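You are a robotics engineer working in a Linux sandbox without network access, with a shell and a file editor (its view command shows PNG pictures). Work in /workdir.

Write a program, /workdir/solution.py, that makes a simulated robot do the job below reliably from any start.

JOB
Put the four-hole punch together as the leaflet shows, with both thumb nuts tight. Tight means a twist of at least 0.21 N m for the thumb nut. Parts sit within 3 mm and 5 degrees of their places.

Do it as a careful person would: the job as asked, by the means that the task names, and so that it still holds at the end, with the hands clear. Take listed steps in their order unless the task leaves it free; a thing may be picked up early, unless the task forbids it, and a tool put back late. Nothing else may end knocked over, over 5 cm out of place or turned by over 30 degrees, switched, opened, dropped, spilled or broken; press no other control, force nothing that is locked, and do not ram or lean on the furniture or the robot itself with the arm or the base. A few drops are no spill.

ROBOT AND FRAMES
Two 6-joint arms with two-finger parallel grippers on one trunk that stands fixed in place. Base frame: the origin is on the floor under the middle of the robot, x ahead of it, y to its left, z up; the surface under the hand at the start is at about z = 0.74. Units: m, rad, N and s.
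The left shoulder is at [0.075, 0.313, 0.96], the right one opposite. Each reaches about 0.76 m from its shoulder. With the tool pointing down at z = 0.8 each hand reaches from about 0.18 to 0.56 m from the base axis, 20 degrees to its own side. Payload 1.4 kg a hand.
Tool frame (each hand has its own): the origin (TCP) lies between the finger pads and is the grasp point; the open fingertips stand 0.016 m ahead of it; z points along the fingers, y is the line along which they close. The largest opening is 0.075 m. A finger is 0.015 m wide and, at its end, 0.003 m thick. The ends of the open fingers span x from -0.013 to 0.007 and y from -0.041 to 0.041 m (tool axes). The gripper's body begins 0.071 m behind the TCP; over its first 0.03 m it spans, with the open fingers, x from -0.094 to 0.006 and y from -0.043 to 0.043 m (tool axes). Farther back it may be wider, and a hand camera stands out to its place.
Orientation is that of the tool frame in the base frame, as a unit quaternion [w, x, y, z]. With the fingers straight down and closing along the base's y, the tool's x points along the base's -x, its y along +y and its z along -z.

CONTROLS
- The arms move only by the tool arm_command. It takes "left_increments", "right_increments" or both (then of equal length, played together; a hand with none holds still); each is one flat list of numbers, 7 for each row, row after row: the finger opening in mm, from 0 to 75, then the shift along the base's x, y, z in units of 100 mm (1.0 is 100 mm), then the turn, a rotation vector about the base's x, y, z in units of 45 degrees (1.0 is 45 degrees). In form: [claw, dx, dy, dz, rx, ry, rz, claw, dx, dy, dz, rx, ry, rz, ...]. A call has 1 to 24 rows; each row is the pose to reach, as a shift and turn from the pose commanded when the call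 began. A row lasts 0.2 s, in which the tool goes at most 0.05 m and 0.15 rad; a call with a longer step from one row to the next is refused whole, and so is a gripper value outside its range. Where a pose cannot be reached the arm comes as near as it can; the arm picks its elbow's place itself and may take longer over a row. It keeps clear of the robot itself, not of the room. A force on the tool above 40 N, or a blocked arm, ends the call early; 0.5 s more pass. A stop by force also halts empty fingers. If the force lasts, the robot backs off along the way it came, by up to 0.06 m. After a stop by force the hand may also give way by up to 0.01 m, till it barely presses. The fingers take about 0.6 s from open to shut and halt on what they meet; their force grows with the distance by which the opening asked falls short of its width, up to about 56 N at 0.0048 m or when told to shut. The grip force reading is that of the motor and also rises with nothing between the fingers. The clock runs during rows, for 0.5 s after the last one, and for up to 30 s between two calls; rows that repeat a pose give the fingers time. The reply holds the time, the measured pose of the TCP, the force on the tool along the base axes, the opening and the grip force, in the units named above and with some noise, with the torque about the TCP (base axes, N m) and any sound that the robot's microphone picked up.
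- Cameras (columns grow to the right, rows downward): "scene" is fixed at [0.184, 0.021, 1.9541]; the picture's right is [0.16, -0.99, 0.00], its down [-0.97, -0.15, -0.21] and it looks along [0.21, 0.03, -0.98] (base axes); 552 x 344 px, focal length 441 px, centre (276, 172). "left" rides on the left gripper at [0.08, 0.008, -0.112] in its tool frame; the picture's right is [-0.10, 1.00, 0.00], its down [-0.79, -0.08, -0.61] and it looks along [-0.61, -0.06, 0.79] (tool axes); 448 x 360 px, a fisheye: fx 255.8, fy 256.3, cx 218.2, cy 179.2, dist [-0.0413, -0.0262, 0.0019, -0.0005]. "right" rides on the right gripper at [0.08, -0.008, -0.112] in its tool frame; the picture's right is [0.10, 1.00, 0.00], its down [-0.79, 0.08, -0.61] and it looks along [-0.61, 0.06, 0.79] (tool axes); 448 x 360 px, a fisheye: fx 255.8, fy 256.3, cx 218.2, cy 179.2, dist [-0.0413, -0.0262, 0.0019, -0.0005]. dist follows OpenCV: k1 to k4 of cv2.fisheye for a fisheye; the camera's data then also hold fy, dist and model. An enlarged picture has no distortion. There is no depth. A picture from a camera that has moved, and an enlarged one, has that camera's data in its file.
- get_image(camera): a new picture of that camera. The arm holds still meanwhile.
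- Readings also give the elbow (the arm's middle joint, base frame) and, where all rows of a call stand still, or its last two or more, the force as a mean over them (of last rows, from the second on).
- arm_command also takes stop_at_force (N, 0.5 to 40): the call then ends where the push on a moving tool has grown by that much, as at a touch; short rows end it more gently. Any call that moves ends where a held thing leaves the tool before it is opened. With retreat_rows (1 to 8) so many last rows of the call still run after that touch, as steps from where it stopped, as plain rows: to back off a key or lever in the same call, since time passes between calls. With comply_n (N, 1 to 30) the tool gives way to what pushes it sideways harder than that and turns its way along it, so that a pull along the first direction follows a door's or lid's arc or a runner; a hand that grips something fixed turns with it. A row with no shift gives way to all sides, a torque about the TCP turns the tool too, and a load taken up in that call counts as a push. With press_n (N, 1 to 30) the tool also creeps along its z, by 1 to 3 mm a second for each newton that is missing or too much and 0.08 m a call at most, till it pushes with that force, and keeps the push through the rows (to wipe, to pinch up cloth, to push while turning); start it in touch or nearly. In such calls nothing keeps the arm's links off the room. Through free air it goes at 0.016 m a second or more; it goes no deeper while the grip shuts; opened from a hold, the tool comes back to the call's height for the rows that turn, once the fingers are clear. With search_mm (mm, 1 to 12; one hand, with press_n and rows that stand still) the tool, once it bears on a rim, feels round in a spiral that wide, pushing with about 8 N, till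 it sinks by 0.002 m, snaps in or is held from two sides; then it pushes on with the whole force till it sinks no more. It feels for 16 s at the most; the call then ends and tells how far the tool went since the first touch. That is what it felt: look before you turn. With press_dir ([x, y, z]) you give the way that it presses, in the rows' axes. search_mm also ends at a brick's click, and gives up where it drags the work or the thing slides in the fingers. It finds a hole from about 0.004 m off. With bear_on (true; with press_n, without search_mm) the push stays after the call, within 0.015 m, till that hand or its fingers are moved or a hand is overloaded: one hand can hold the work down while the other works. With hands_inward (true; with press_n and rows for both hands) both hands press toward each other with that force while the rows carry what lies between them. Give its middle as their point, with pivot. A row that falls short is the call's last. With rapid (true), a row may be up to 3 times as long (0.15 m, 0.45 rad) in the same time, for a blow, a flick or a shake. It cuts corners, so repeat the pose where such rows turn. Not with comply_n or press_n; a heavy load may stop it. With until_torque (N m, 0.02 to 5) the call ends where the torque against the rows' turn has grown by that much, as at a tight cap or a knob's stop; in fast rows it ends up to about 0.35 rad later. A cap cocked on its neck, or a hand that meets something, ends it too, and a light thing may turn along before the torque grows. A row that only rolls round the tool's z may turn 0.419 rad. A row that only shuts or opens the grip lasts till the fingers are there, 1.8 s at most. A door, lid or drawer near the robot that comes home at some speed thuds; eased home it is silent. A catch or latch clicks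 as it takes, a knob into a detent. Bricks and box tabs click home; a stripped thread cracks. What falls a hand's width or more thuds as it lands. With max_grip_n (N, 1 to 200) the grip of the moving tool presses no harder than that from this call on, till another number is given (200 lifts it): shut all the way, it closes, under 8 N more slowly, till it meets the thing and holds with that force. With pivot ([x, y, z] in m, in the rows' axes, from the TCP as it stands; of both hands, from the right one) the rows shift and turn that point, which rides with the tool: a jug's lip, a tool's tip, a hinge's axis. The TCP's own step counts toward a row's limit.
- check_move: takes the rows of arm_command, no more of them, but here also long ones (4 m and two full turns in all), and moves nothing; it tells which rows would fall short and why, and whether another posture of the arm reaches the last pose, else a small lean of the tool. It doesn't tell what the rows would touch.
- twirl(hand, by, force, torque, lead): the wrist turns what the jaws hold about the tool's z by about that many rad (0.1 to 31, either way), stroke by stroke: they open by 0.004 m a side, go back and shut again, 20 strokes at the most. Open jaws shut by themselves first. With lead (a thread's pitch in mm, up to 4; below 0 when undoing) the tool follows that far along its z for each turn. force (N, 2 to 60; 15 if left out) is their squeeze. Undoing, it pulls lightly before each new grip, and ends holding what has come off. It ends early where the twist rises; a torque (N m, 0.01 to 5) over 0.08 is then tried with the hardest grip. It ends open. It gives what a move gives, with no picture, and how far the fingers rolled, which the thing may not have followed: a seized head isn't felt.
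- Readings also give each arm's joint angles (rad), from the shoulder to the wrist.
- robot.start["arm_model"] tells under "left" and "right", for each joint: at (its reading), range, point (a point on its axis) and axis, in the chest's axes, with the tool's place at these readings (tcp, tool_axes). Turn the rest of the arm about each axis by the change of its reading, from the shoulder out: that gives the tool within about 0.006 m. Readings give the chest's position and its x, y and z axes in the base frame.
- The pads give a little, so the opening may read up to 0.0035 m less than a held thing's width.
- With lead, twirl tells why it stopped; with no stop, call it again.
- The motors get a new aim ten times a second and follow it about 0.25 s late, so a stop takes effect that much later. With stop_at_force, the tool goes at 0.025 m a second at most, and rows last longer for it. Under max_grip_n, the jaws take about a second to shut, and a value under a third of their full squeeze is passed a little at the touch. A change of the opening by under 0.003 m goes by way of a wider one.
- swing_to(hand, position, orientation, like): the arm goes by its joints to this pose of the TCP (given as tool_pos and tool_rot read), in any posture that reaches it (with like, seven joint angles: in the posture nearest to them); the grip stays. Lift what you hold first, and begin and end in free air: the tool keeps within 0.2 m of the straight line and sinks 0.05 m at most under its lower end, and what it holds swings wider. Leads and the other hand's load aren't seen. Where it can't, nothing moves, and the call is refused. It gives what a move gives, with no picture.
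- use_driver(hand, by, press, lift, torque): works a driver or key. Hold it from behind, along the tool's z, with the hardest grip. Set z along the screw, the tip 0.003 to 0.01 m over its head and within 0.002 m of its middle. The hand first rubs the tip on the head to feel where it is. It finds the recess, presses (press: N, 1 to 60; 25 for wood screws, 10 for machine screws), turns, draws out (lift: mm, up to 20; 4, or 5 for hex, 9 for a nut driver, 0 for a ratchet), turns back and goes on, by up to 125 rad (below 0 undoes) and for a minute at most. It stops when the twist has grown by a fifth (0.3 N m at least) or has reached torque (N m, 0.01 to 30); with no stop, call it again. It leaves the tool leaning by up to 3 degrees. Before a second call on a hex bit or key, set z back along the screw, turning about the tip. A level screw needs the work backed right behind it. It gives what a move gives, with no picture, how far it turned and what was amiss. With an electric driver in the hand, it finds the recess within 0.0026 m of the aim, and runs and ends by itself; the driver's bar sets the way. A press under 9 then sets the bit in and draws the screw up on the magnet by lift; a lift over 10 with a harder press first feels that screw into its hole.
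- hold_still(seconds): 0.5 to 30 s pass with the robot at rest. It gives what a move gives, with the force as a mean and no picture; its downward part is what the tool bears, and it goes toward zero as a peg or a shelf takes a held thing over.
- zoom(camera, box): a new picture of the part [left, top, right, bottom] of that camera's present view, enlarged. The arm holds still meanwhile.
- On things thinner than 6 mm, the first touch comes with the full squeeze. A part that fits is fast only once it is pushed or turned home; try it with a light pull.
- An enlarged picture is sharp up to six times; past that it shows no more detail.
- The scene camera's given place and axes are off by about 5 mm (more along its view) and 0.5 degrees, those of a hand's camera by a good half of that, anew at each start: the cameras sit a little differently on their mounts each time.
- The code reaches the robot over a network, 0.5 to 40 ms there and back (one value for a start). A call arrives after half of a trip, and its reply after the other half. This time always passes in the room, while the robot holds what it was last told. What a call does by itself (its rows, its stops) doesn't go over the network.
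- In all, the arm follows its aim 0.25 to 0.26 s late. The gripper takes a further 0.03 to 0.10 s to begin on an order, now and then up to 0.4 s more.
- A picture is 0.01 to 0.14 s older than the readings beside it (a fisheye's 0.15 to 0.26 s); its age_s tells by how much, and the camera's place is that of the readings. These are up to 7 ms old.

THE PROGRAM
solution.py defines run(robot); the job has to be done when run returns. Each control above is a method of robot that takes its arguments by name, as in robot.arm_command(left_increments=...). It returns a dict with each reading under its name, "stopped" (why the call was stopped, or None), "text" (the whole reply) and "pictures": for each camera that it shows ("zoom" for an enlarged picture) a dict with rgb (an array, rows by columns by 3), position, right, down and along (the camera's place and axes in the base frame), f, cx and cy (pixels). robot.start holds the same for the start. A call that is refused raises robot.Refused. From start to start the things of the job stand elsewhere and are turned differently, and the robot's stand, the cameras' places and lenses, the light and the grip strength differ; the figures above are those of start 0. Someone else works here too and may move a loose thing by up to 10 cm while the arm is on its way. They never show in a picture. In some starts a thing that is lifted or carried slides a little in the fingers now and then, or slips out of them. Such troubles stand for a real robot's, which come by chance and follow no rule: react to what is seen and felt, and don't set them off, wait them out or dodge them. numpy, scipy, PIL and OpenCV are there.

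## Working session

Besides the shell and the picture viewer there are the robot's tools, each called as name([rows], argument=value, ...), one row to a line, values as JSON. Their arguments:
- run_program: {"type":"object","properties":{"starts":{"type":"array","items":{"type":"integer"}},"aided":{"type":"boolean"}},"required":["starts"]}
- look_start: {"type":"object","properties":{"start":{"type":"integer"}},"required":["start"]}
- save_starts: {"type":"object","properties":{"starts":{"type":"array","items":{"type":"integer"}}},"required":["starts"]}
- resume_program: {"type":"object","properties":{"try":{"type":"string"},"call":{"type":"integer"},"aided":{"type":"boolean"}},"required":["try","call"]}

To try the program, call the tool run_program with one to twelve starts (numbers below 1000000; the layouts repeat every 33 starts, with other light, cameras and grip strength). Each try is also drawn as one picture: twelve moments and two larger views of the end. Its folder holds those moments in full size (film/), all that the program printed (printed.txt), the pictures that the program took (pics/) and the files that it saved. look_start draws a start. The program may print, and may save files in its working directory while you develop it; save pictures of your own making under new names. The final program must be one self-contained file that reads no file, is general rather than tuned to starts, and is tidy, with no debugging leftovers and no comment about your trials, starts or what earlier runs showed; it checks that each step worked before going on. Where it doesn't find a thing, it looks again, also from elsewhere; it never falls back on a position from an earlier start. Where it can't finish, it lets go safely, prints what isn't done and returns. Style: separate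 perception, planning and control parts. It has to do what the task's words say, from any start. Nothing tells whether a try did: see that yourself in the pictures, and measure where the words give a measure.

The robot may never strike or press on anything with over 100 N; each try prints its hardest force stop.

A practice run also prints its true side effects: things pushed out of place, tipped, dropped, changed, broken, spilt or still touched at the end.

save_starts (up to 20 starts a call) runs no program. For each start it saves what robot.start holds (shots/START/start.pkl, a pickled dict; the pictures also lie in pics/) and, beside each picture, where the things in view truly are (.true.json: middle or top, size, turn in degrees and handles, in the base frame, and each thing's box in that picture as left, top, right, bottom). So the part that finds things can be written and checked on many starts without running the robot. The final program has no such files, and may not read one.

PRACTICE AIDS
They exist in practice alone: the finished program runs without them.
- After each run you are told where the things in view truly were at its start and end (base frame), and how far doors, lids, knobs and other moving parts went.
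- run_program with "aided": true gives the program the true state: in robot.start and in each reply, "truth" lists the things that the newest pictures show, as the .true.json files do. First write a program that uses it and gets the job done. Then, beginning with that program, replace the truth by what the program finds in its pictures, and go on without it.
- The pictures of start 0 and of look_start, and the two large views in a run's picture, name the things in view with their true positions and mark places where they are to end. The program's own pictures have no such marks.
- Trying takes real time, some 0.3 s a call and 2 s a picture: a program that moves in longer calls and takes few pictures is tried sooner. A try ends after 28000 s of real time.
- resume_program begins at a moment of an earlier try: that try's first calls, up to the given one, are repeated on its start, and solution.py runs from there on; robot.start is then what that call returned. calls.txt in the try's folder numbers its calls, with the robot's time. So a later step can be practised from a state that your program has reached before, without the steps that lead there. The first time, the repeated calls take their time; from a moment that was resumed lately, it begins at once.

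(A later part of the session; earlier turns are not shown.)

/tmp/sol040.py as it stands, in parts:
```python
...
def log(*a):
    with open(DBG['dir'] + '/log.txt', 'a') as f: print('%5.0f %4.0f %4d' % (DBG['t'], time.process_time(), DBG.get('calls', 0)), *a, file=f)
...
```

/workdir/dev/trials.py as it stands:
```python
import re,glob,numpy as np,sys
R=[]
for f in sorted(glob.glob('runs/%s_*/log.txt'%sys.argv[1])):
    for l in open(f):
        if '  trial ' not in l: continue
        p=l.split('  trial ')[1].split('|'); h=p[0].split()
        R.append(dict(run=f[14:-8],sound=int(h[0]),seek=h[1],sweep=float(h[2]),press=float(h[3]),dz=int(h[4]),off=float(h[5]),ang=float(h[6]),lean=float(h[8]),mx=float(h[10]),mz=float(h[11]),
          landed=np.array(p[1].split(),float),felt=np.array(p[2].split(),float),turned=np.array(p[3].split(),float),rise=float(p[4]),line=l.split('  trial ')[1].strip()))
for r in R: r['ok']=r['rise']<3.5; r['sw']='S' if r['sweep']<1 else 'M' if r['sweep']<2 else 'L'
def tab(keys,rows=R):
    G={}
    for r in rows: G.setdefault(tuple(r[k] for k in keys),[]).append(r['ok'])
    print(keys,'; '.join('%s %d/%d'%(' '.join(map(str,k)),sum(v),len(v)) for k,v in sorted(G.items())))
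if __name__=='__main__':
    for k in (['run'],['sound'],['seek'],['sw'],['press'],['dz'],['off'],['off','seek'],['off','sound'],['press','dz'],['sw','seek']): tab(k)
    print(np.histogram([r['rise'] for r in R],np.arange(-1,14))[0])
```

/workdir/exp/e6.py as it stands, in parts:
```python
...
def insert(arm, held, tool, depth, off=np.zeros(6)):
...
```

```bash
cd /workdir && cat src/f_plan.py
```

```text
from e_scene import *  #DBG


# =============================================================================
# Planning: room for the hand, grasps, moves and routes
# =============================================================================

OPEN = 75 * MM
HOVER = 45 * MM
HAND_OUTLINE = np.vstack([Gripper.finger_skin(OPEN)[::3], Gripper.BODY.skin[::5], Gripper.BODY.pieces[0]])


def trunk_gap(read):
    """How far the open hand stays in front of the trunk at each tool pose, as the robot reckons it."""
    flat = read.reshape(-1, 4, 4)
    gaps = np.full(len(flat), 1.0)
    near = np.flatnonzero(flat[:, 0, 3] < 0.4)
    x, y, z = np.moveaxis(flat[near, :3, :3] @ HAND_OUTLINE.T + flat[near, :3, 3:], 1, 0)
    (_, front), (_, side), (bottom, top) = TRUNK.shape.boxes[0]
    level = (np.abs(y) < side + 12 * MM) & (z > TABLE + bottom - 12 * MM) & (z < TABLE + top + 12 * MM)
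    gaps[near] = np.where(level, x - front, 1.0).min(1)
    return gaps.reshape(read.shape[:-2])


def strain(model, tools):
    """A cost for how near each tool pose takes the arm to its limits, and the hand to the trunk.

    The limits hold both for the posture that is commanded and for the one that the arm truly takes.
    """
    kinematics, posture, true = model.kinematics, model.posture(tools), model.kinematics.backward(tools)
    spare = np.minimum(kinematics.spare(posture) - 0.03, kinematics.spare(true) + 0.01)
    spare[..., 2] = np.minimum(spare[..., 2], (posture[..., 2] - kinematics.LEAST_ELBOW + 0.04) / 3)
    costs = np.where((spare > 0).all(-1), (0.1 / np.maximum(spare, 0.004)).sum(-1) ** 1.5 / 3, np.inf)
    beyond_reach = np.linalg.norm((kinematics.forward(true) - tools)[..., :3, 3], axis=-1)
    costs += np.interp(true[..., 2], [0, 0.3, 0.5], [10, 2, 0]) + 2 * beyond_reach / MM
    return costs + np.interp(trunk_gap(kinematics.forward(posture)) / MM, [4, 12, 22], [20, 4, 0], left=np.inf)


def ill_luck(model, tools):
    """A cost for tool poses that are like those at which this arm has failed."""
    costs = np.zeros(len(tools))
    for failed in model.failures:
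        twists = twist_between(failed, tools) / np.repeat([0.5, 30 * MM], 3)
        costs += 5 * np.exp(-np.square(twists).sum(1))
    return costs


def rate(model, relief, tools, kind):
    """The cost of gripping or letting go of a part at each tool pose; infinite where that can't be done."""
    flat = tools.reshape(-1, 4, 4)
    costs = np.full(len(flat), np.inf)
    some = np.flatnonzero(flat[:, 2, 2] < -0.15)
    if len(some):
        costs[some] = strain(model, flat[some]) + 0.3 * strain(model, raised(flat[some], HOVER))
    some = np.flatnonzero(np.isfinite(costs))
    for first in range(0, len(some), 300):
        batch = some[first:first + 300]
        room = relief.room(model, flat[batch], kind.width + 4 * MM)
        costs[batch] += np.interp(room / MM, [0, 2, 4, 6, 10], [12, 4, 1.5, 0.6, 0], left=np.inf)
        costs[batch] += 6 * relief.blocks_view(model, flat[batch], HOVER) + ill_luck(model, flat[batch])
        costs[batch] += 0.3 * strain(model, raised(flat[batch], 1.5 * HOVER)).clip(0, 20)
    return costs.reshape(tools.shape[:-2])


def awkwardness(tools, ratings, kind):
    """A cost for fitting a part with a leaning hand, and for having little room to turn a nut."""
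    lean = angle_between(tools[..., :3, 2], -UP)
    if kind is not NUT:
        return (lean / 0.3) ** 2
    share = np.isfinite(ratings).mean(1, keepdims=True)
    return np.where(lean < 0.3, (lean / 0.1) ** 2 + 40 * (0.55 - share).clip(0), np.inf)


def opening_for(model, relief, tool, kind):
    """An opening that shares the room at a tool pose between the fingers' insides and outsides."""
    return min(OPEN, kind.width + 5 * MM + max(0, relief.room(model, tool[None], kind.width + 4 * MM)[0]))


@cache
def symmetries(kind):
    """The motions that leave a part looking the same."""
    middle = shift(kind.shape.middle)
    if not kind.small:
        return middle @ pose(about(2, np.pi * np.arange(1 + kind.reversible))) @ inverse(middle)
    spins = pose(about(2, np.radians(np.arange(0, 360, 12))))
    flip = middle @ pose(about(0, np.pi)) @ inverse(middle)
    return np.concatenate([spins, flip @ spins]) if kind.reversible else spins


SLANT_STEP = np.radians(7.5)


@cache
def grasps(kind):
    """Tool poses in a part's frame, in the order of their slant about the closing line, and a cost for each.

    A pin whose head hides its shank from the hand's camera doesn't show how it leans.
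    """
    count = 7 if not kind.small else 12 if kind.reversible else 24
    poses, costs = [], []
    offsets = [0] if kind.small else np.array([0, -15, 15, -30, 30]) * MM
    for yaw, offset in itertools.product([0] if kind.small else [0, np.pi], offsets):
        for slant in np.arange(-count, count + 1) * SLANT_STEP:
            rotation = tool_rotation(yaw, slant)
            sine, cosine = abs(np.sin(slant)), abs(np.cos(slant))
            pad = 16 * MM - (5.5 - 6.5 * cosine) / sine * MM if kind.small and sine > 0.75 else 9 * MM
            corners = (np.array([(-7 * MM, 0, 16 * MM - pad), (6 * MM, 0, 16 * MM - pad)]) @ rotation.T)[:, 2]
            upright = abs(slant) < np.pi / 2 + 0.01
            height = kind.grip - corners.min() if upright else kind.shape.height - 2.5 * MM - corners.max()
            poses.append(pose(rotation, [offset, kind.shape.middle[1], height]) @ shift([0, 0, -pad]))
            end_on = kind is PIN and angle_between(carry(poses[-1], Gripper.EYE) - kind.grip * UP, UP) < 0.27
            costs.append(min(slant ** 2, 1.5) + (offset / (12 * MM)) ** 2 + 25 * end_on)
    return np.array(poses), np.array(costs)


@dataclass
class Station:
    """A pose at which a part is taken up or put down, and by how much it may lean when let go."""

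    place: np.ndarray
    slack: float = 0.0
    final: bool = False


@dataclass
class Move:
    """One arm takes a part up at a tool pose and brings it to a station."""

    model: ArmModel
    tool: np.ndarray
    station: Station
    cost: float


@dataclass
class Stroke:
    """One arm draws a part along with its fingertips, from a tool pose and by a way."""

    model: ArmModel
    tool: np.ndarray
    way: np.ndarray
    cost: float


class Planner:
    """Finds the cheapest way to bring a part to one of its places, by way of the table if need be."""

    RELAY_COST = 5.0

    def __init__(self, models, thing, others, bare):
        self.models, self.thing, self.kind = models, thing, thing.kind
        self.relief = Relief(others)
        self.bare = bare
        self.grasps, self.grasp_costs = grasps(self.kind)
        self._ratings = {}
        self.start = Station(thing.place)

    def tools(self, station):
        return station.place @ symmetries(self.kind)[:, None] @ self.grasps

    def ratings(self, station):
        """The cost for each arm, symmetry and grasp at a station."""
        key = station.place.tobytes()
        if key not in self._ratings:
            tools = self.tools(station)
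            self._ratings[key] = np.array([rate(model, self.relief, tools, self.kind) for model in self.models])
            if station.final:
                self._ratings[key] = 2 * self._ratings[key] + awkwardness(tools, self._ratings[key], self.kind)
        return self._ratings[key]

    def taking(self, station):
        return self.ratings(station).min(1) + self.grasp_costs

    def leaving(self, station):
        costs = self.ratings(station).min(1)
        steps = np.arange(-int(station.slack / SLANT_STEP), int(station.slack / SLANT_STEP) + 1)
        return ndimage.grey_erosion(costs, structure=-2.0 * steps[None] ** 2, mode="nearest")

    def free_spots(self, radius, most):
        """Well spread points on the bare table, around the middle, with that much free room."""
        chart = self.relief.chart
        taken = (self.relief.layers[0].reshape(chart.shape) > TABLE + MM) | ~self.bare
        room = cv2.distanceTransform(np.uint8(~taken), cv2.DIST_L2, 3).ravel() * chart.cell
        cells = np.flatnonzero(room > radius)
        points = chart.point(cells)
        merit = np.minimum(room[cells], radius + 30 * MM) - 0.12 * np.linalg.norm(points - [0.35, 0], axis=1)
        spots = []
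        while len(spots) < most and np.isfinite(merit).any():
            spots.append(points[merit.argmax()])
            merit[np.linalg.norm(points - spots[-1], axis=1) < 70 * MM] = -np.inf
        return spots

    def standing_relays(self):
        slack = {PIN: 0, SPRING: SLANT_STEP}.get(self.kind, 2 * SLANT_STEP)
        return [Station(on_table(*spot, 0), slack + 1e-6) for spot in self.free_spots(35 * MM, 24)]

    def lying_relays(self):
        lean = pose(about(1, np.radians(82 if self.kind is PIN else 90))) @ shift(-self.kind.shape.middle)
        lean = raised(lean, -carry(lean, self.kind.shape.corners)[:, 2].min())
        return [Station(on_table(*spot, yaw) @ lean, 3 * SLANT_STEP + 1e-6)
                for spot in self.free_spots(55 * MM, 6) for yaw in np.arange(6) * np.pi / 3]

    def bar_relays(self):
        places = on_table(*grid(np.arange(0.24, 0.6, 0.015), np.arange(-0.3, 0.31, 0.03),
                                np.radians(np.arange(0, 180 if self.kind.reversible else 360, 15))).T)
        skin = self.kind.shape.skin[self.kind.shape.skin[:, 2] == 0]
        places = places[self.relief.depths(places, skin)[4] < MM]
        ends = self.relief.chart.pixels(rotate(places[:, None], self.kind.shape.bounds) + places[:, None, :3, 3])
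        ends = np.clip(ends.round().astype(int), 0, np.array(self.bare.shape[::-1]) - 1)
        places = places[self.bare[ends[..., 1], ends[..., 0]].all(1)]
        return [Station(place) for place in places[::1 + len(places) // 120]]

    def cheapest(self, goals, relays):
        start, stations = self.start, relays + goals
        taking = np.array([self.taking(station) for station in [start] + relays])
        leaving = np.array([self.leaving(station) for station in stations])
        moves = (taking[:, None] + leaving[None]).min((2, 3))
        to_go = np.r_[np.full(len(relays), np.inf), np.zeros(len(goals))]
        for _ in range(3):
            to_go[:len(relays)] = (moves[1:] + to_go).min(1) + self.RELAY_COST * (3 if self.kind is PIN else 1)
        best = (moves[0] + to_go).argmin()
        arm, grasp = np.unravel_index((taking[0] + leaving[best]).argmin(), leaving[best].shape)
        tool = self.tools(start)[self.ratings(start)[arm, :, grasp].argmin(), grasp]
        return Move(self.models[arm], tool, stations[best], moves[0, best] + to_go[best])

    def first_move(self, goals):
        """The first move on the cheapest way to a goal; None if there is no way."""
        relays = []
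        move = self.cheapest(goals, relays)
        for more, tolerable in self.relay_choices():
            if move.cost > tolerable and np.isfinite(self.taking(self.start)).any():
                relays += more()
                move = self.cheapest(goals, relays)
        return move if np.isfinite(move.cost) else None

    def relay_choices(self):
        """Ways to put the part down in between, each with the cost from which it is worth a thought."""
        return ((self.standing_relays, 12), (self.lying_relays, 40)) if self.kind.small else ((self.bar_relays, 14),)

    def way_out(self, model, held):
        """The handiest station on the table for a part that is held at a pose in the tool frame."""
        for more, _ in self.relay_choices():
            stations = more()
            costs = [setting_down(model, self.relief, held, station)[0] + 0.1 * rank * self.kind.small
                     for rank, station in enumerate(stations)]
            if np.isfinite(costs).any():
                return stations[np.argmin(costs)]
        return None

    def rakes(self, yaw):
        """Tool poses from which the shut fingertips draw the part away from a yaw, and a cost for each.

        The tips either reach behind the part, or dip into a hole in its top.
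        """
        middle, corners, ahead = self.thing.middle, self.thing.corners, about(2, yaw)[:, 0]
        pitches, rolls = np.radians(grid(np.arange(0, 61, 5), [-90, -70, -45, 0, 45, 70, 90])).T
        rotations = tool_rotation(yaw, pitches) @ about(2, rolls)
        fingers = rotate(rotations[:, None], Gripper.finger_skin(0))
        lowest = fingers[..., 2:] < fingers[..., 2:].min(1, keepdims=True) + 0.1 * MM
        tips = (fingers * lowest).sum(1) / lowest.sum(1)
        holes = np.r_[middle[:2], corners[:, 2].max()][None] if self.kind.small else carry(
            self.thing.place, grid(np.multiply(HOLES[1:3], MM), [0], self.kind.shape.boxes[0, 2, 1:]))
        sunk = min(9 * MM, holes[0, 2] - corners[:, 2].min() - 3.5 * MM)
        beyond = ((corners - middle) @ ahead).max() + 5 * MM + sunk * np.tan(pitches)
        points = [np.r_[middle[:2], holes[0, 2] - sunk] + np.outer(beyond, ahead) - tips]
        points += [hole - 5 * MM * UP + 2 * MM * ahead - tips for hole in holes]
        hole_is_up = len(self.kind.shape.rims) and abs(self.thing.place[2, 2]) > 0.9
        costs = pitches + (pitches / 0.55) ** 4 + (2 if hole_is_up else 12) * (np.arange(len(points)) > 0)[:, None]
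        return pose(np.concatenate([rotations] * len(points)), np.vstack(points)), costs.ravel()

    def raking(self):
        """A stroke that draws a part which no grasp reaches to a better place; a bar is drawn across its length."""
        strokes = []
        across = yaw_of(self.thing.place) + np.array([-1, 1]) * np.pi / 2
        for yaw, model in itertools.product(np.radians(np.arange(0, 360, 10)) if self.kind.small else across, self.models):
            ways = np.outer([-45 * MM, -32 * MM, -20 * MM], about(2, yaw)[:, 0])
            ways = ways[self.relief.depths(shift(ways) @ self.start.place, self.kind.shape.skin)[0] < 3 * MM]
            if not len(ways):
                continue
            way, (tools, costs) = ways[0], self.rakes(yaw)
            costs = costs + strain(model, tools) + strain(model, shift(way) @ tools) + ill_luck(model, tools)
            for part in (0, 0.5, 1) if np.isfinite(costs.min()) else ():
                costs[self.relief.room(model, shift(part * way) @ tools, 0) < 2 * MM] = np.inf
            if np.isfinite(costs.min()):
                to_go = min(self.taking(Station(shift(way) @ self.start.place)).min(), 60) - 500 * np.linalg.norm(way)
                strokes.append(Stroke(model, tools[costs.argmin()], way, costs.min() + to_go))
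        return min(strokes, key=lambda stroke: stroke.cost, default=None)


def setting_down(model, relief, held, station):
    """The cost and the best tool pose for putting a part, held at a pose in the tool frame, down at a station."""
    steps = np.arange(-int(station.slack / 0.04), int(station.slack / 0.04) + 1) * 0.04
    hinge = unit(held.place[1, :3])
    leans = pose(turn(np.outer(steps, hinge)))
    places = station.place @ symmetries(held.kind)[:, None] @ leans
    lowest = (places[..., 2, :3] @ held.shape.corners.T).min(-1) + places[..., 2, 3]
    places = raised(places, carry(station.place, held.shape.corners)[:, 2].min() - lowest)
    tools = places @ inverse(held.place)
    costs = rate(model, relief, raised(tools, 5 * MM), held.kind) + 2 * (steps / SLANT_STEP) ** 2
    return costs.min(), tools.reshape(-1, 4, 4)[costs.argmin()]


def roomiest(model, relief, tools, load):
    """Of some tool poses, the first that has the most room for the arm, the hand and its load."""
    hand = relief.room(model, tools, load.kind.width)
    touching = relief.depths(raised(tools @ load.place, 8 * MM), load.shape.skin)[2] > 0
    costs = np.minimum(strain(model, tools), 50) + 100 * touching + 100 * (hand < 0) + 300 * (6 * MM - hand).clip(0)
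    return tools[(costs + 0.5 * np.arange(len(tools))).argmin()]


def spun(tool, point, angles):
    """A pose turned about the upright through a point."""
    return shift(point) @ pose(about(2, angles)) @ shift(-point) @ tool


def widest_stroke(model, relief, tool, point, opening):
    """The first and last angle of the longest clockwise turn that the hand can make about a point.

    More strain is put up with where that turn would be short.
    """
    angles, first, last = np.radians(np.arange(360, -360, -5)), 0.0, 0.0
    tools = spun(tool, point, angles)
    costs = np.where(relief.room(model, tools, opening) >= 0, strain(model, tools), np.inf)
    for tolerable in (4, 12):
        runs, count = ndimage.label(costs < costs.min() + tolerable)
        if count and first - last < np.pi:
            first, last = angles[runs == 1 + np.bincount(runs)[1:].argmax()][[0, -1]]
    return first, last


def lookout(model, relief, now, part, across, seen_from):
    """The cost and the best tool pose for a look at a part: from a new side, and if it can be, across the punch."""
    standoff = 55 * MM + part.shape.height / 2 if part.kind.small else 0.13
    rotations = tool_rotation(*grid(np.radians(np.arange(0, 360, 10)), np.radians([-10, 0, 10, 20, 30, 40])).T)
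    tools = pose(rotations, part.middle) @ shift([0, 0, -standoff])
    rays = unit(part.middle - (tools @ model.mount)[:, :3, 3])
    costs = strain(model, tools) + 0.7 * np.abs(model.posture(tools) - model.posture(now)).max(1)
    costs += (3 if part.kind.small else 6) * (0.8 - np.abs(rays @ across)).clip(0)
    for eye in seen_from:
        costs += 100 * (0.5 - angle_between(rays, part.middle - eye)).clip(0)
    costs[relief.room(model, tools, OPEN) < 10 * MM] = np.inf
    return costs.min(), tools[costs.argmin()]


def route(model, relief, start, end, points):
    """A dense path that takes the points, given in the tool frame, up over everything and down again."""
    first, last = model.kinematics.allowed(model.posture(np.array([start, end])))
    parts = np.linspace(0, 1, 50)[:, None]
    middle = (first + last) / 2
    tucked = np.r_[middle[0], 0.55, 1.25, 0.9, 0, middle[5]]
    options = []
    for pull in (0, 0.5, 1):
        path = model.from_posture(first + parts * (last - first) + pull * np.sin(np.pi * parts) * (tucked - middle))
        lowest = (path[:, 2, :3] @ points.T).min(1) + path[:, 2, 3]
        need = np.maximum(relief.depths(path, points)[-1] + 22 * MM, TABLE + 70 * MM - lowest).clip(0)
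        lift = ndimage.uniform_filter1d(ndimage.maximum_filter1d(need, 15), 9)
        path = raised(path, lift)
        options.append((lift.max() + 0.04 * pull + 0.02 * np.isinf(strain(model, path)).sum(), len(options), path))
    path = min(options)[2]
    return np.concatenate([line(start, path[0]), path, line(path[-1], end)])


def line(start, end):
    return twisted(start, np.linspace(0, 1, 11)[1:, None] * twist_between(start, end))
```

```bash
cd /workdir && cat > /tmp/t.py <<'E'
import sys; sys.argv=['x','041']; sys.path.insert(0,'dev')
from trials import *
np.set_printoptions(precision=1,suppress=True)
S=[r for r in R if r['sound']]
for r in S: r['in']=r['turned'][2]<8.3; r['in0']=r['landed'][2]<8.3; r['in1']=r['felt'][2]<8.3
for run in sorted({r['run'] for r in S}):
    T=[r for r in S if r['run']==run]
    a=np.array([r['landed'][:2] for r in T if r['in0']]+[r['felt'][:2] for r in T if r['in1'] and not r['in0']]).reshape(-1,2)
    b=np.array([r['turned'][:2] for r in T if r['in']]).reshape(-1,2)
    c=np.array([r['landed'][:2] for r in T if r['in']]).reshape(-1,2)
    d=np.array([r['landed'][:2] for r in T if not r['in']]).reshape(-1,2)
    print(run,len(T),'lean',T[0]['lean'],'early in',len(a),a.mean(0),a.std(0),'turned',len(b),b.mean(0),b.std(0),'landed ok',c.mean(0),'landed fail',d.mean(0),'mz %.1f'%np.mean([r['mz'] for r in T]))
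for off in (0,2,3.5):
    T=[r for r in S if r['off']==off]; print(off,len(T),sum(r['in0'] for r in T),sum(r['in'] for r in T))
    for sw in 'SML': 
        U=[r for r in T if r['sw']==sw]; print('  ',sw,sum(r['in'] for r in U),len(U))
print(np.array([r['landed'][:2] for r in S if r['in0']]).T)
T=[r for r in S if r['off']>0]
for q in range(4):
    U=[r for r in T if int(((r['ang']+np.pi/4)%(2*np.pi))/(np.pi/2))==q]; print('dir',q,sum(r['in'] for r in U),len(U))
E
python3 /tmp/t.py 2>/dev/null; cat dev/dbg.py; cat dev/fake.py
```

```text
1 5 lean 1.0 early in 2 [1.6 0.3] [0.2 0.7] turned 4 [ 0.1 -0.4] [0.7 1.3] landed ok [ 0.2 -0.1] landed fail [0.5 1.9] mz -0.8
11 17 lean 1.0 early in 0 [nan nan] [nan nan] turned 10 [-1.2  0.3] [1.4 0.2] landed ok [0.7 0.4] landed fail [-0.4  2.7] mz -3.5
14 24 lean 1.0 early in 9 [1.6 0.3] [1.1 0.4] turned 13 [0.4 0.5] [0.8 0.6] landed ok [1.  0.5] landed fail [1.5 2. ] mz -2.3
16 6 lean 2.0 early in 1 [ 0.7 -0.3] [0. 0.] turned 5 [-0.7 -2.3] [1.3 0.9] landed ok [ 0.3 -1.3] landed fail [2.8 2.6] mz -1.6
17 20 lean 1.0 early in 3 [0.2 0.1] [1.4 1.4] turned 5 [-0.5 -2.2] [2.7 1.9] landed ok [ 1.  -0.3] landed fail [-0.4  2.2] mz -3.8
18 16 lean 0.0 early in 0 [nan nan] [nan nan] turned 8 [-0.7  1.3] [1.2 0.9] landed ok [-0.2  1.1] landed fail [-0.3  1.7] mz -4.6
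19 20 lean 1.0 early in 5 [0.6 0.3] [1.  0.3] turned 12 [0.6 0.8] [1.3 0.6] landed ok [0.3 1.6] landed fail [-1.3  1.4] mz -3.5
2 23 lean 2.0 early in 8 [0.9 0.5] [0.8 0.7] turned 13 [-0.3  0.6] [1.2 1.2] landed ok [0.7 0.8] landed fail [-1.   1.5] mz -3.1
50 14 lean 1.0 early in 6 [1.1 0.5] [0.7 0.7] turned 8 [-0.7 -0.9] [0.9 1.2] landed ok [0.  0.3] landed fail [-1.3  0.7] mz -4.3
7 2 lean 14.0 early in 1 [0.9 0.7] [0. 0.] turned 1 [-3.8  1.7] [0. 0.] landed ok [-1.2  1.9] landed fail [-0.3  2.7] mz -3.1
83 22 lean 2.0 early in 3 [0.9 0.1] [0.3 0.9] turned 8 [-2.1 -1.1] [2.6 1.4] landed ok [-0.7  0.8] landed fail [-2.7  0.3] mz -2.9
9 22 lean 1.0 early in 6 [1.2 0.1] [0.6 1. ] turned 12 [-1.2  1.3] [0.9 2.1] landed ok [0.7 0.3] landed fail [-0.5  1.2] mz -3.9
0 85 13 50
   S 18 33
   M 12 29
   L 20 23
2 44 7 19
   S 7 23
   M 7 14
   L 5 7
3.5 62 3 30
   S 7 23
   M 9 23
   L 14 16
[[ 1.3  2.5  2.6  2.6  1.   0.6  1.9  2.2  2.6  0.4 -0.3  0.   0.3  1.1
   0.1  1.9 -0.2  1.6  0.3  0.5  1.6  0.3  1. ]
 [ 0.4  0.6  0.4  0.4  0.9 -0.1 -0.4 -1.9  0.3  0.4 -0.1  0.   0.7  1.3
  -0.6 -0.3 -0.3  1.   0.9  1.3 -2.1  0.3  0.9]]
dir 0 17 22
dir 1 6 35
dir 2 11 29
dir 3 15 20
import os, pickle, time
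cv2.setNumThreads(1)
np.set_printoptions(precision=1, suppress=True, linewidth=200)
CAP = 680
DBG = dict(n=0, robot=None, t=0.0, dir='.')
def log(*a):
    with open(DBG['dir'] + '/log.txt', 'a') as f: print('%5.0f %4.0f %4d' % (DBG['t'], time.process_time(), DBG.get('calls', 0)), *a, file=f)
def overlay(view, items=(), text=''):
    im = view.rgb.copy()
    edge = cv2.morphologyEx(view.masked.astype(np.uint8), cv2.MORPH_GRADIENT, np.ones((2, 2), np.uint8)) > 0
    im[edge] = (0, 160, 255)
    for k, t in enumerate(items):
        for u in Trace.of(view, t.shape, t.place, [o for o in items if o is not t]).pixels:
            cv2.circle(im, (int(u[0] * 8), int(u[1] * 8)), 5, [(255, 0, 255), (0, 255, 0), (0, 255, 255)][k % 3], -1, shift=3)
    cv2.putText(im, text, (3, 14), 0, 0.45, (255, 0, 0), 1)
    return im
def show(tag, views, items=(), text=''):
    DBG['n'] += 1
    os.makedirs(DBG['dir'] + '/dbg', exist_ok=True)
    ims = [overlay(v, items, text) for v in views]; h = max(i.shape[0] for i in ims)
    cv2.imwrite(DBG['dir'] + '/dbg/%04d_%s.jpg' % (DBG['n'], tag), np.hstack([np.pad(i, ((0, h - i.shape[0]), (0, 0), (0, 0))) for i in ims])[:, :, ::-1], [cv2.IMWRITE_JPEG_QUALITY, 85])
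    return DBG['n']
def dump(name, obj):
    os.makedirs(DBG['dir'] + '/dbg', exist_ok=True)
    pickle.dump(obj, open(DBG['dir'] + '/dbg/' + name + '.pkl', 'wb'))
class Spy:
    def __init__(s, robot): s.r = robot; s.start = robot.start; s.Refused = robot.Refused; s.truth = robot.start.get('truth'); DBG['calls'] = 0
    def __getattr__(s, k):
        def f(**kw):
            DBG['calls'] += 1
            if DBG['calls'] == CAP: raise Unfinished('call cap')
            r = getattr(s.r, k)(**kw); DBG['t'] = r.get('time', DBG['t']); s.truth = r.get('truth', s.truth); s.last = r
            extra = [l for l in r.get('text', '').split('\n') if k not in ('zoom', 'get_image') and not l.startswith(('left_', 'right_', 'time', 'chest')) and l.strip() and 'joints allow' not in l]
            if extra: log('  reply', k, extra)
            return r
        return f

def KINDS(): return {k.name: k for k in BARS + SMALL_PARTS + (DIE_RACK, PIN_RACK, LEAFLET, TRUNK)}
TRUE_NAMES = {'base': 'punch base', 'paper bed': 'paper bed', 'handle bar': 'press bar', 'guide bar': 'guide bar', 'die': 'punch die', 'spring': 'return spring', 'pin': 'punch pin', 'collar': 'spacer collar', 'thumb nut': 'thumb nut'}
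def truth_near(thing):
    T = [t for t in (DBG['robot'].truth or []) if t['name'] == TRUE_NAMES.get(thing.kind.name)]
    if not T: return 'no truth'
    t = min(T, key=lambda t: np.linalg.norm(t['centre'] - thing.middle))
    return 'truth %s tilt %s yaw %s err %s' % (np.multiply(t['centre'], 1e3), t.get('tilt'), t.get('yaw'), (thing.middle - t['centre']) * 1e3)
def checkpoint(tag, scene, **extra):
    n = DBG['calls']; log('CHECKPOINT', tag, 'call', n)
    dump('ck_%s' % tag, dict(call=n, extra=extra, start=DBG['start'], bare=np.packbits(scene.bare), things=[(t.kind.name, t.place, t.seated) for t in scene.things],
         arms=[(a.model.errors, a.model.mount, a.model.table, a.aim, a.grip, a.goal, a.burden, a.trim, {k: v for k, v in a.reply.items() if k != 'pictures'}) for a in scene.arms]))
def begin(robot, resume=None):
    robot = DBG['robot'] = Spy(robot); DBG['start'] = robot.start
    if not resume: return robot, Scene([Arm(robot, s) for s in ('left', 'right')])
    D = pickle.load(open('/workdir/runs/%s/dbg/ck_%s.pkl' % resume, 'rb')); now = robot.start; DBG['start'] = robot.start = D['start']; DBG['calls'] = D['call']
    scene = Scene([Arm(robot, s) for s in ('left', 'right')])
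    for a, d in zip(scene.arms, D['arms']):
        a.model.errors, a.model.mount, a.model.table, a.aim, a.grip = d[:5]; a.reply = d[-1]; a.goal = a.model.true(a.aim)
        if len(d) > 6: a.goal, a.burden, a.trim = d[5:8]
    scene.things = [Thing(KINDS()[n], p, s) for n, p, s in D['things']]; scene.bare = np.unpackbits(D['bare']).reshape(Chart(.002).shape) > 0
    DBG['extra'] = D.get('extra')
    return robot, scene
def keep(tag, shots, **kw):
    dump('%s%04d' % (tag, DBG['n'] + 1), dict(shots=[(s.model.kinematics.shoulder[1] > 0, s.posture, s.opening, s.pictures) for s in shots], truth=DBG['robot'].truth, **kw))
def rel(arm, tool, held):
    place = tool @ held.place; t = twist_between(place, arm.tool @ held.place); R = place[:3, :3] if not held.kind.small else about(2, yaw_of(tool) + np.pi)
    return np.r_[t[:3] @ R, t[3:] @ R] * 1e3
def which_start(robot):
    T = robot.start.get('truth') or []; P = np.array([t['centre'] for t in T]); best = (9, -1)
    for s in range(20):
        import json; Q = json.load(open('/workdir/dev/starts.json'))[str(s)]
        d = np.median(np.linalg.norm(P[:, None] - np.array(Q), axis=2).min(1)); best = min(best, (d, s))
    return best[1]
def peak():
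    import resource; return resource.getrusage(resource.RUSAGE_SELF).ru_maxrss // 1024
import sys; sys.path.insert(0,'/workdir/dev'); import lib, close
import sol; from sol import *
def fake_scene(run='019_start7'):
    scene=close.load(run); spy=DBG['robot']; arms={a.side:a for a in scene.arms}
    pic=pickle.load(open('/workdir/runs/025_start7/dbg/held0002.pkl','rb'))['shots'][0][3][0]
    class Fake:
        Refused=Exception; width=0.02; t=0; stuck=False
        def __init__(s): s.aim={k:a.aim.copy() for k,a in arms.items()}; s.grip={k:.075 for k in arms}; s.start=spy.start
        def reply(s):
            r=dict(spy.start); r.update(stopped=None,text='',time=s.t)
            for k in arms:
                r[k+'_tool_pos']=s.aim[k][:3,3]; r[k+'_tool_rot']=Rotation.from_matrix(s.aim[k][:3,:3]).as_quat(scalar_first=True); r[k+'_gripper_width']=s.grip[k] or s.width
            return r
        def arm_command(s,**kw):
            for k in arms:
                if k+'_increments' in kw:
                    R=np.reshape(kw[k+'_increments'],(-1,7)); assert 1<=len(R)<=24 and (R[:,0]>=0).all() and (R[:,0]<=75.0001).all()
                    P=twisted(s.aim[k],np.c_[R[:,4:]*np.pi/4,R[:,1:4]/10]); Q=np.concatenate([s.aim[k][None],P]); d=twist_between(Q[:-1],Q[1:]); f=3 if kw.get('rapid') else 1
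                    assert np.linalg.norm(d[:,:3],axis=1).max()<.15*f and np.linalg.norm(d[:,3:],axis=1).max()<.05*f, d
                    s.aim[k]=P[-1]; s.grip[k]=R[-1,0]/1e3; s.t+=.5+.2*len(R)
            return s.reply()
        def swing_to(s,hand,position,orientation,like): s.aim[hand]=pose(Rotation.from_quat(orientation,scalar_first=True).as_matrix(),position); s.t+=2; return s.reply()
        def hold_still(s,seconds): s.t+=seconds; return s.reply()
        def zoom(s,camera,box):
            assert 0<=box[0]<box[2]<=448 and 0<=box[1]<box[3]<=360,box
            C=s.aim[camera]@arms[camera].given_mount; p=dict(pic); p.update(right=C[:3,0],down=C[:3,1],along=C[:3,2],position=C[:3,3],f=300); return dict(pictures=dict(zoom=p),time=s.t)
    spy.r=Fake()
    real=sol.refine
    def refine(views,shape,place,*a,**k):
        f=real(views,shape,place,*a,**k); return Fit(place,f.information,0.9,0.3)
    sol.refine=refine
    sol.locate=lambda views,shape,place,spread,reach,others=(),swing=0,level=True: refine(views,shape,place,spread,reach,others)
    def near(views,thing,others): spy.r.width=thing.kind.width-.001; return thing.place
    sol.small_part_closely=sol.bar_closely=near
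    return scene
if __name__=='__main__':
    scene=fake_scene(*sys.argv[1:]); DBG['twist']=2; job=Job(scene); open('/tmp/w/log.txt','w')
    Arm.SLACK=Arm.SLACK*0; land=Arm.land
    def fake_land(s,goal,speed=.04,press=0):
        f=sys._getframe(1); n=f.f_code.co_name
        if n=='start_thread' and speed==.02 and not press: return
        if n=='sound': goal=f.f_locals['touch']
        if n=='sink': goal=raised(goal,max(0,(f.f_locals['self'].tool()-goal)[2,3]))
        land(s,goal,speed,press)
    Arm.land=fake_land
    Screwing.AIMED_TWIST=-1; Screwing.MOST_TURNS=2; Screwing.LEAST_TURNS=1
    job.assemble(); job.stand_clear(); print(DBG['t'],DBG['calls'],time.process_time())
```

```bash
cd /workdir && cat > /tmp/t.py <<'E'
import sys,subprocess; sys.argv=['x','041']; sys.path.insert(0,'dev')
from trials import *
from scipy.optimize import minimize
np.set_printoptions(precision=2,suppress=True)
side={r:[l for l in open('runs/041_start%s/log.txt'%r) if 'PICK thumb' in l and 'final' in l][0].split()[6] for r in {r['run'] for r in R}}
print(side)
for name,T in (('left',[r for r in R if side[r['run']]=='left']),('right',[r for r in R if side[r['run']]=='right']),('SM',[r for r in R if r['sw']!='L']),('L',[r for r in R if r['sw']=='L'])):
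    X=np.array([[r['off']*np.cos(r['ang'])+r['mx'],r['off']*np.sin(r['ang'])] for r in T]); y=np.array([r['ok'] for r in T]); s=np.array([r['sweep'] for r in T])
    def f(p):
        z=p[0]+p[1]*s-p[2]*((X-p[3:5])**2).sum(1); return np.logaddexp(0,-z*(2*y-1)).sum()+0.02*(p**2).sum()
    print(name,len(T),minimize(f,[0,.5,.1,0,0]).x,'mx',np.mean([r['mx'] for r in T if r['sound']]),'landed-aim',np.mean([r['landed'][:2]-r['off']*np.array([np.cos(r['ang']),np.sin(r['ang'])]) for r in T],0))
E
python3 /tmp/t.py; grep -h "nut h\|nut turns\|twists" runs/034*/log.txt | cut -c1-200 | head; ls runs
```

```text
{'11': 'right', '14': 'right', '19': 'right', '83': 'right', '17': 'right', '2': 'right', '1': 'right', '50': 'right', '18': 'right', '9': 'right', '7': 'right', '16': 'right'}
  594   73  363   nut h 4.0
  722   74  422   twists [0.16, 0.2, 0.19, 0.21, 0.24, 0.41, 0.32, 0.29, 0.42, 0.45]
  722   74  422   nut turns 5.3
  772   75  448   nut h 4.0
  903   76  508   twists [0.13, 0.19, 0.22, 0.26, 0.33, 0.36, 0.29, 0.42, 0.37, 0.39, 0.5]
  903   76  508   nut turns 5.2
  529   55  350   nut h 6.6
  657   56  408   twists [0.11, 0.21, 0.24, 0.22, 0.23, 0.33, 0.24, 0.41, 0.43]
  657   56  408   nut turns 5.2
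  736   58  449   nut h 4.0
002_start8
003_start13
003_start3
004_start8
005_start8
006_start8
007_start15
007_start8
007_start9
008_start0
008_start4
009_start15
009_start9
010_start15
011_start10
012_start14
012_start15
012_start9
013_start0
013_start1
013_start13
013_start15
013_start16
013_start18
013_start2
013_start3
013_start6
013_start8
014_start15
014_start8
015_start8
016_start8
017_start8
018_start0
018_start10
018_start11
018_start16
018_start17
018_start18
018_start2
018_start7
019_start7
020_start7
021_start0
021_start16
021_start18
021_start2
022_start7
023_start7
024_start7
025_start7
026_start7
028_start7
029_start1
029_start11
029_start12
029_start14
029_start2
029_start3
029_start4
029_start5
029_start6
029_start7
029_start8
029_start9
030_start0
030_start1
030_start11
030_start12
030_start16
030_start18
030_start2
030_start3
030_start5
030_start7
030_start8
030_start9
031_start9
032_start9
033_start0
033_start12
033_start5
033_start9
034_start0
034_start5
035_start1
035_start10
035_start11
035_start14
035_start16
035_start17
035_start2
035_start3
035_start4
035_start6
035_start7
035_start8
036_start17
036_start2
036_start6
036_start7
037_start0
037_start1
037_start10
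037_start11
037_start14
037_start16
037_start17
037_start19
037_start2
037_start3
037_start6
037_start7
038_start16
038_start7
039_start1
039_start10
039_start12
039_start13
039_start15
039_start16
039_start17
039_start18
039_start3
039_start6
039_start7
039_start9
040_start1
040_start116
040_start16
040_start17
040_start18
040_start3
040_start4
040_start50
040_start6
040_start7
040_start83
040_start9
041_start1
041_start11
041_start14
041_start16
041_start17
041_start18
041_start19
041_start2
041_start50
041_start7
041_start83
041_start9Traceback (most recent call last):
  File "/tmp/t.py", line 11, in <module>
    print(name,len(T),minimize(f,[0,.5,.1,0,0]).x,'mx',np.mean([r['mx'] for r in T if r['sound']]),'landed-aim',np.mean([r['landed'][:2]-r['off']*np.array([np.cos(r['ang']),np.sin(r['ang'])]) for r in T],0))
                      ~~~~~~~~^^^^^^^^^^^^^^^^^
    res = _minimize_bfgs(fun, x0, args, jac, callback, **options)
    sf = _prepare_scalar_function(fun, x0, jac, args=args, epsilon=eps,
                                  finite_diff_rel_step=finite_diff_rel_step,
                                  workers=workers)
    sf = ScalarFunction(fun, x0, args, grad, hess,
                        finite_diff_rel_step, bounds, epsilon=epsilon,
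                        workers=workers)
    self._update_fun()
    ~~~~~~~~~~~~~~~~^^
    fx = self._wrapped_fun(self.x)
    fx = self.f(np.copy(x), *self.args)
  File "/tmp/t.py", line 10, in f
    z=p[0]+p[1]*s-p[2]*((X-p[3:5])**2).sum(1); return np.logaddexp(0,-z*(2*y-1)).sum()+0.02*(p**2).sum()
                         ~^~~~~~~
ValueError: operands could not be broadcast together with shapes (0,) (2,) 
```

```bash
cd /workdir && sed -i "s/(('left',\[r for r in R if side\[r\['run'\]\]=='left'\]),/(/" /tmp/t.py && python3 /tmp/t.py | tail -3
```

```text
right 257 [ 0.16  0.97  0.07  2.29 -3.67] mx 0.46387434554973817 landed-aim [-0.08  0.92]
SM 193 [ 1.27  0.32  0.12  2.62 -2.96] mx 0.4262068965517241 landed-aim [-0.17  0.64]
L 64 [ 0.18  0.57  0.08 -0.33 -1.34] mx 0.5826086956521739 landed-aim [0.22 1.75]
```

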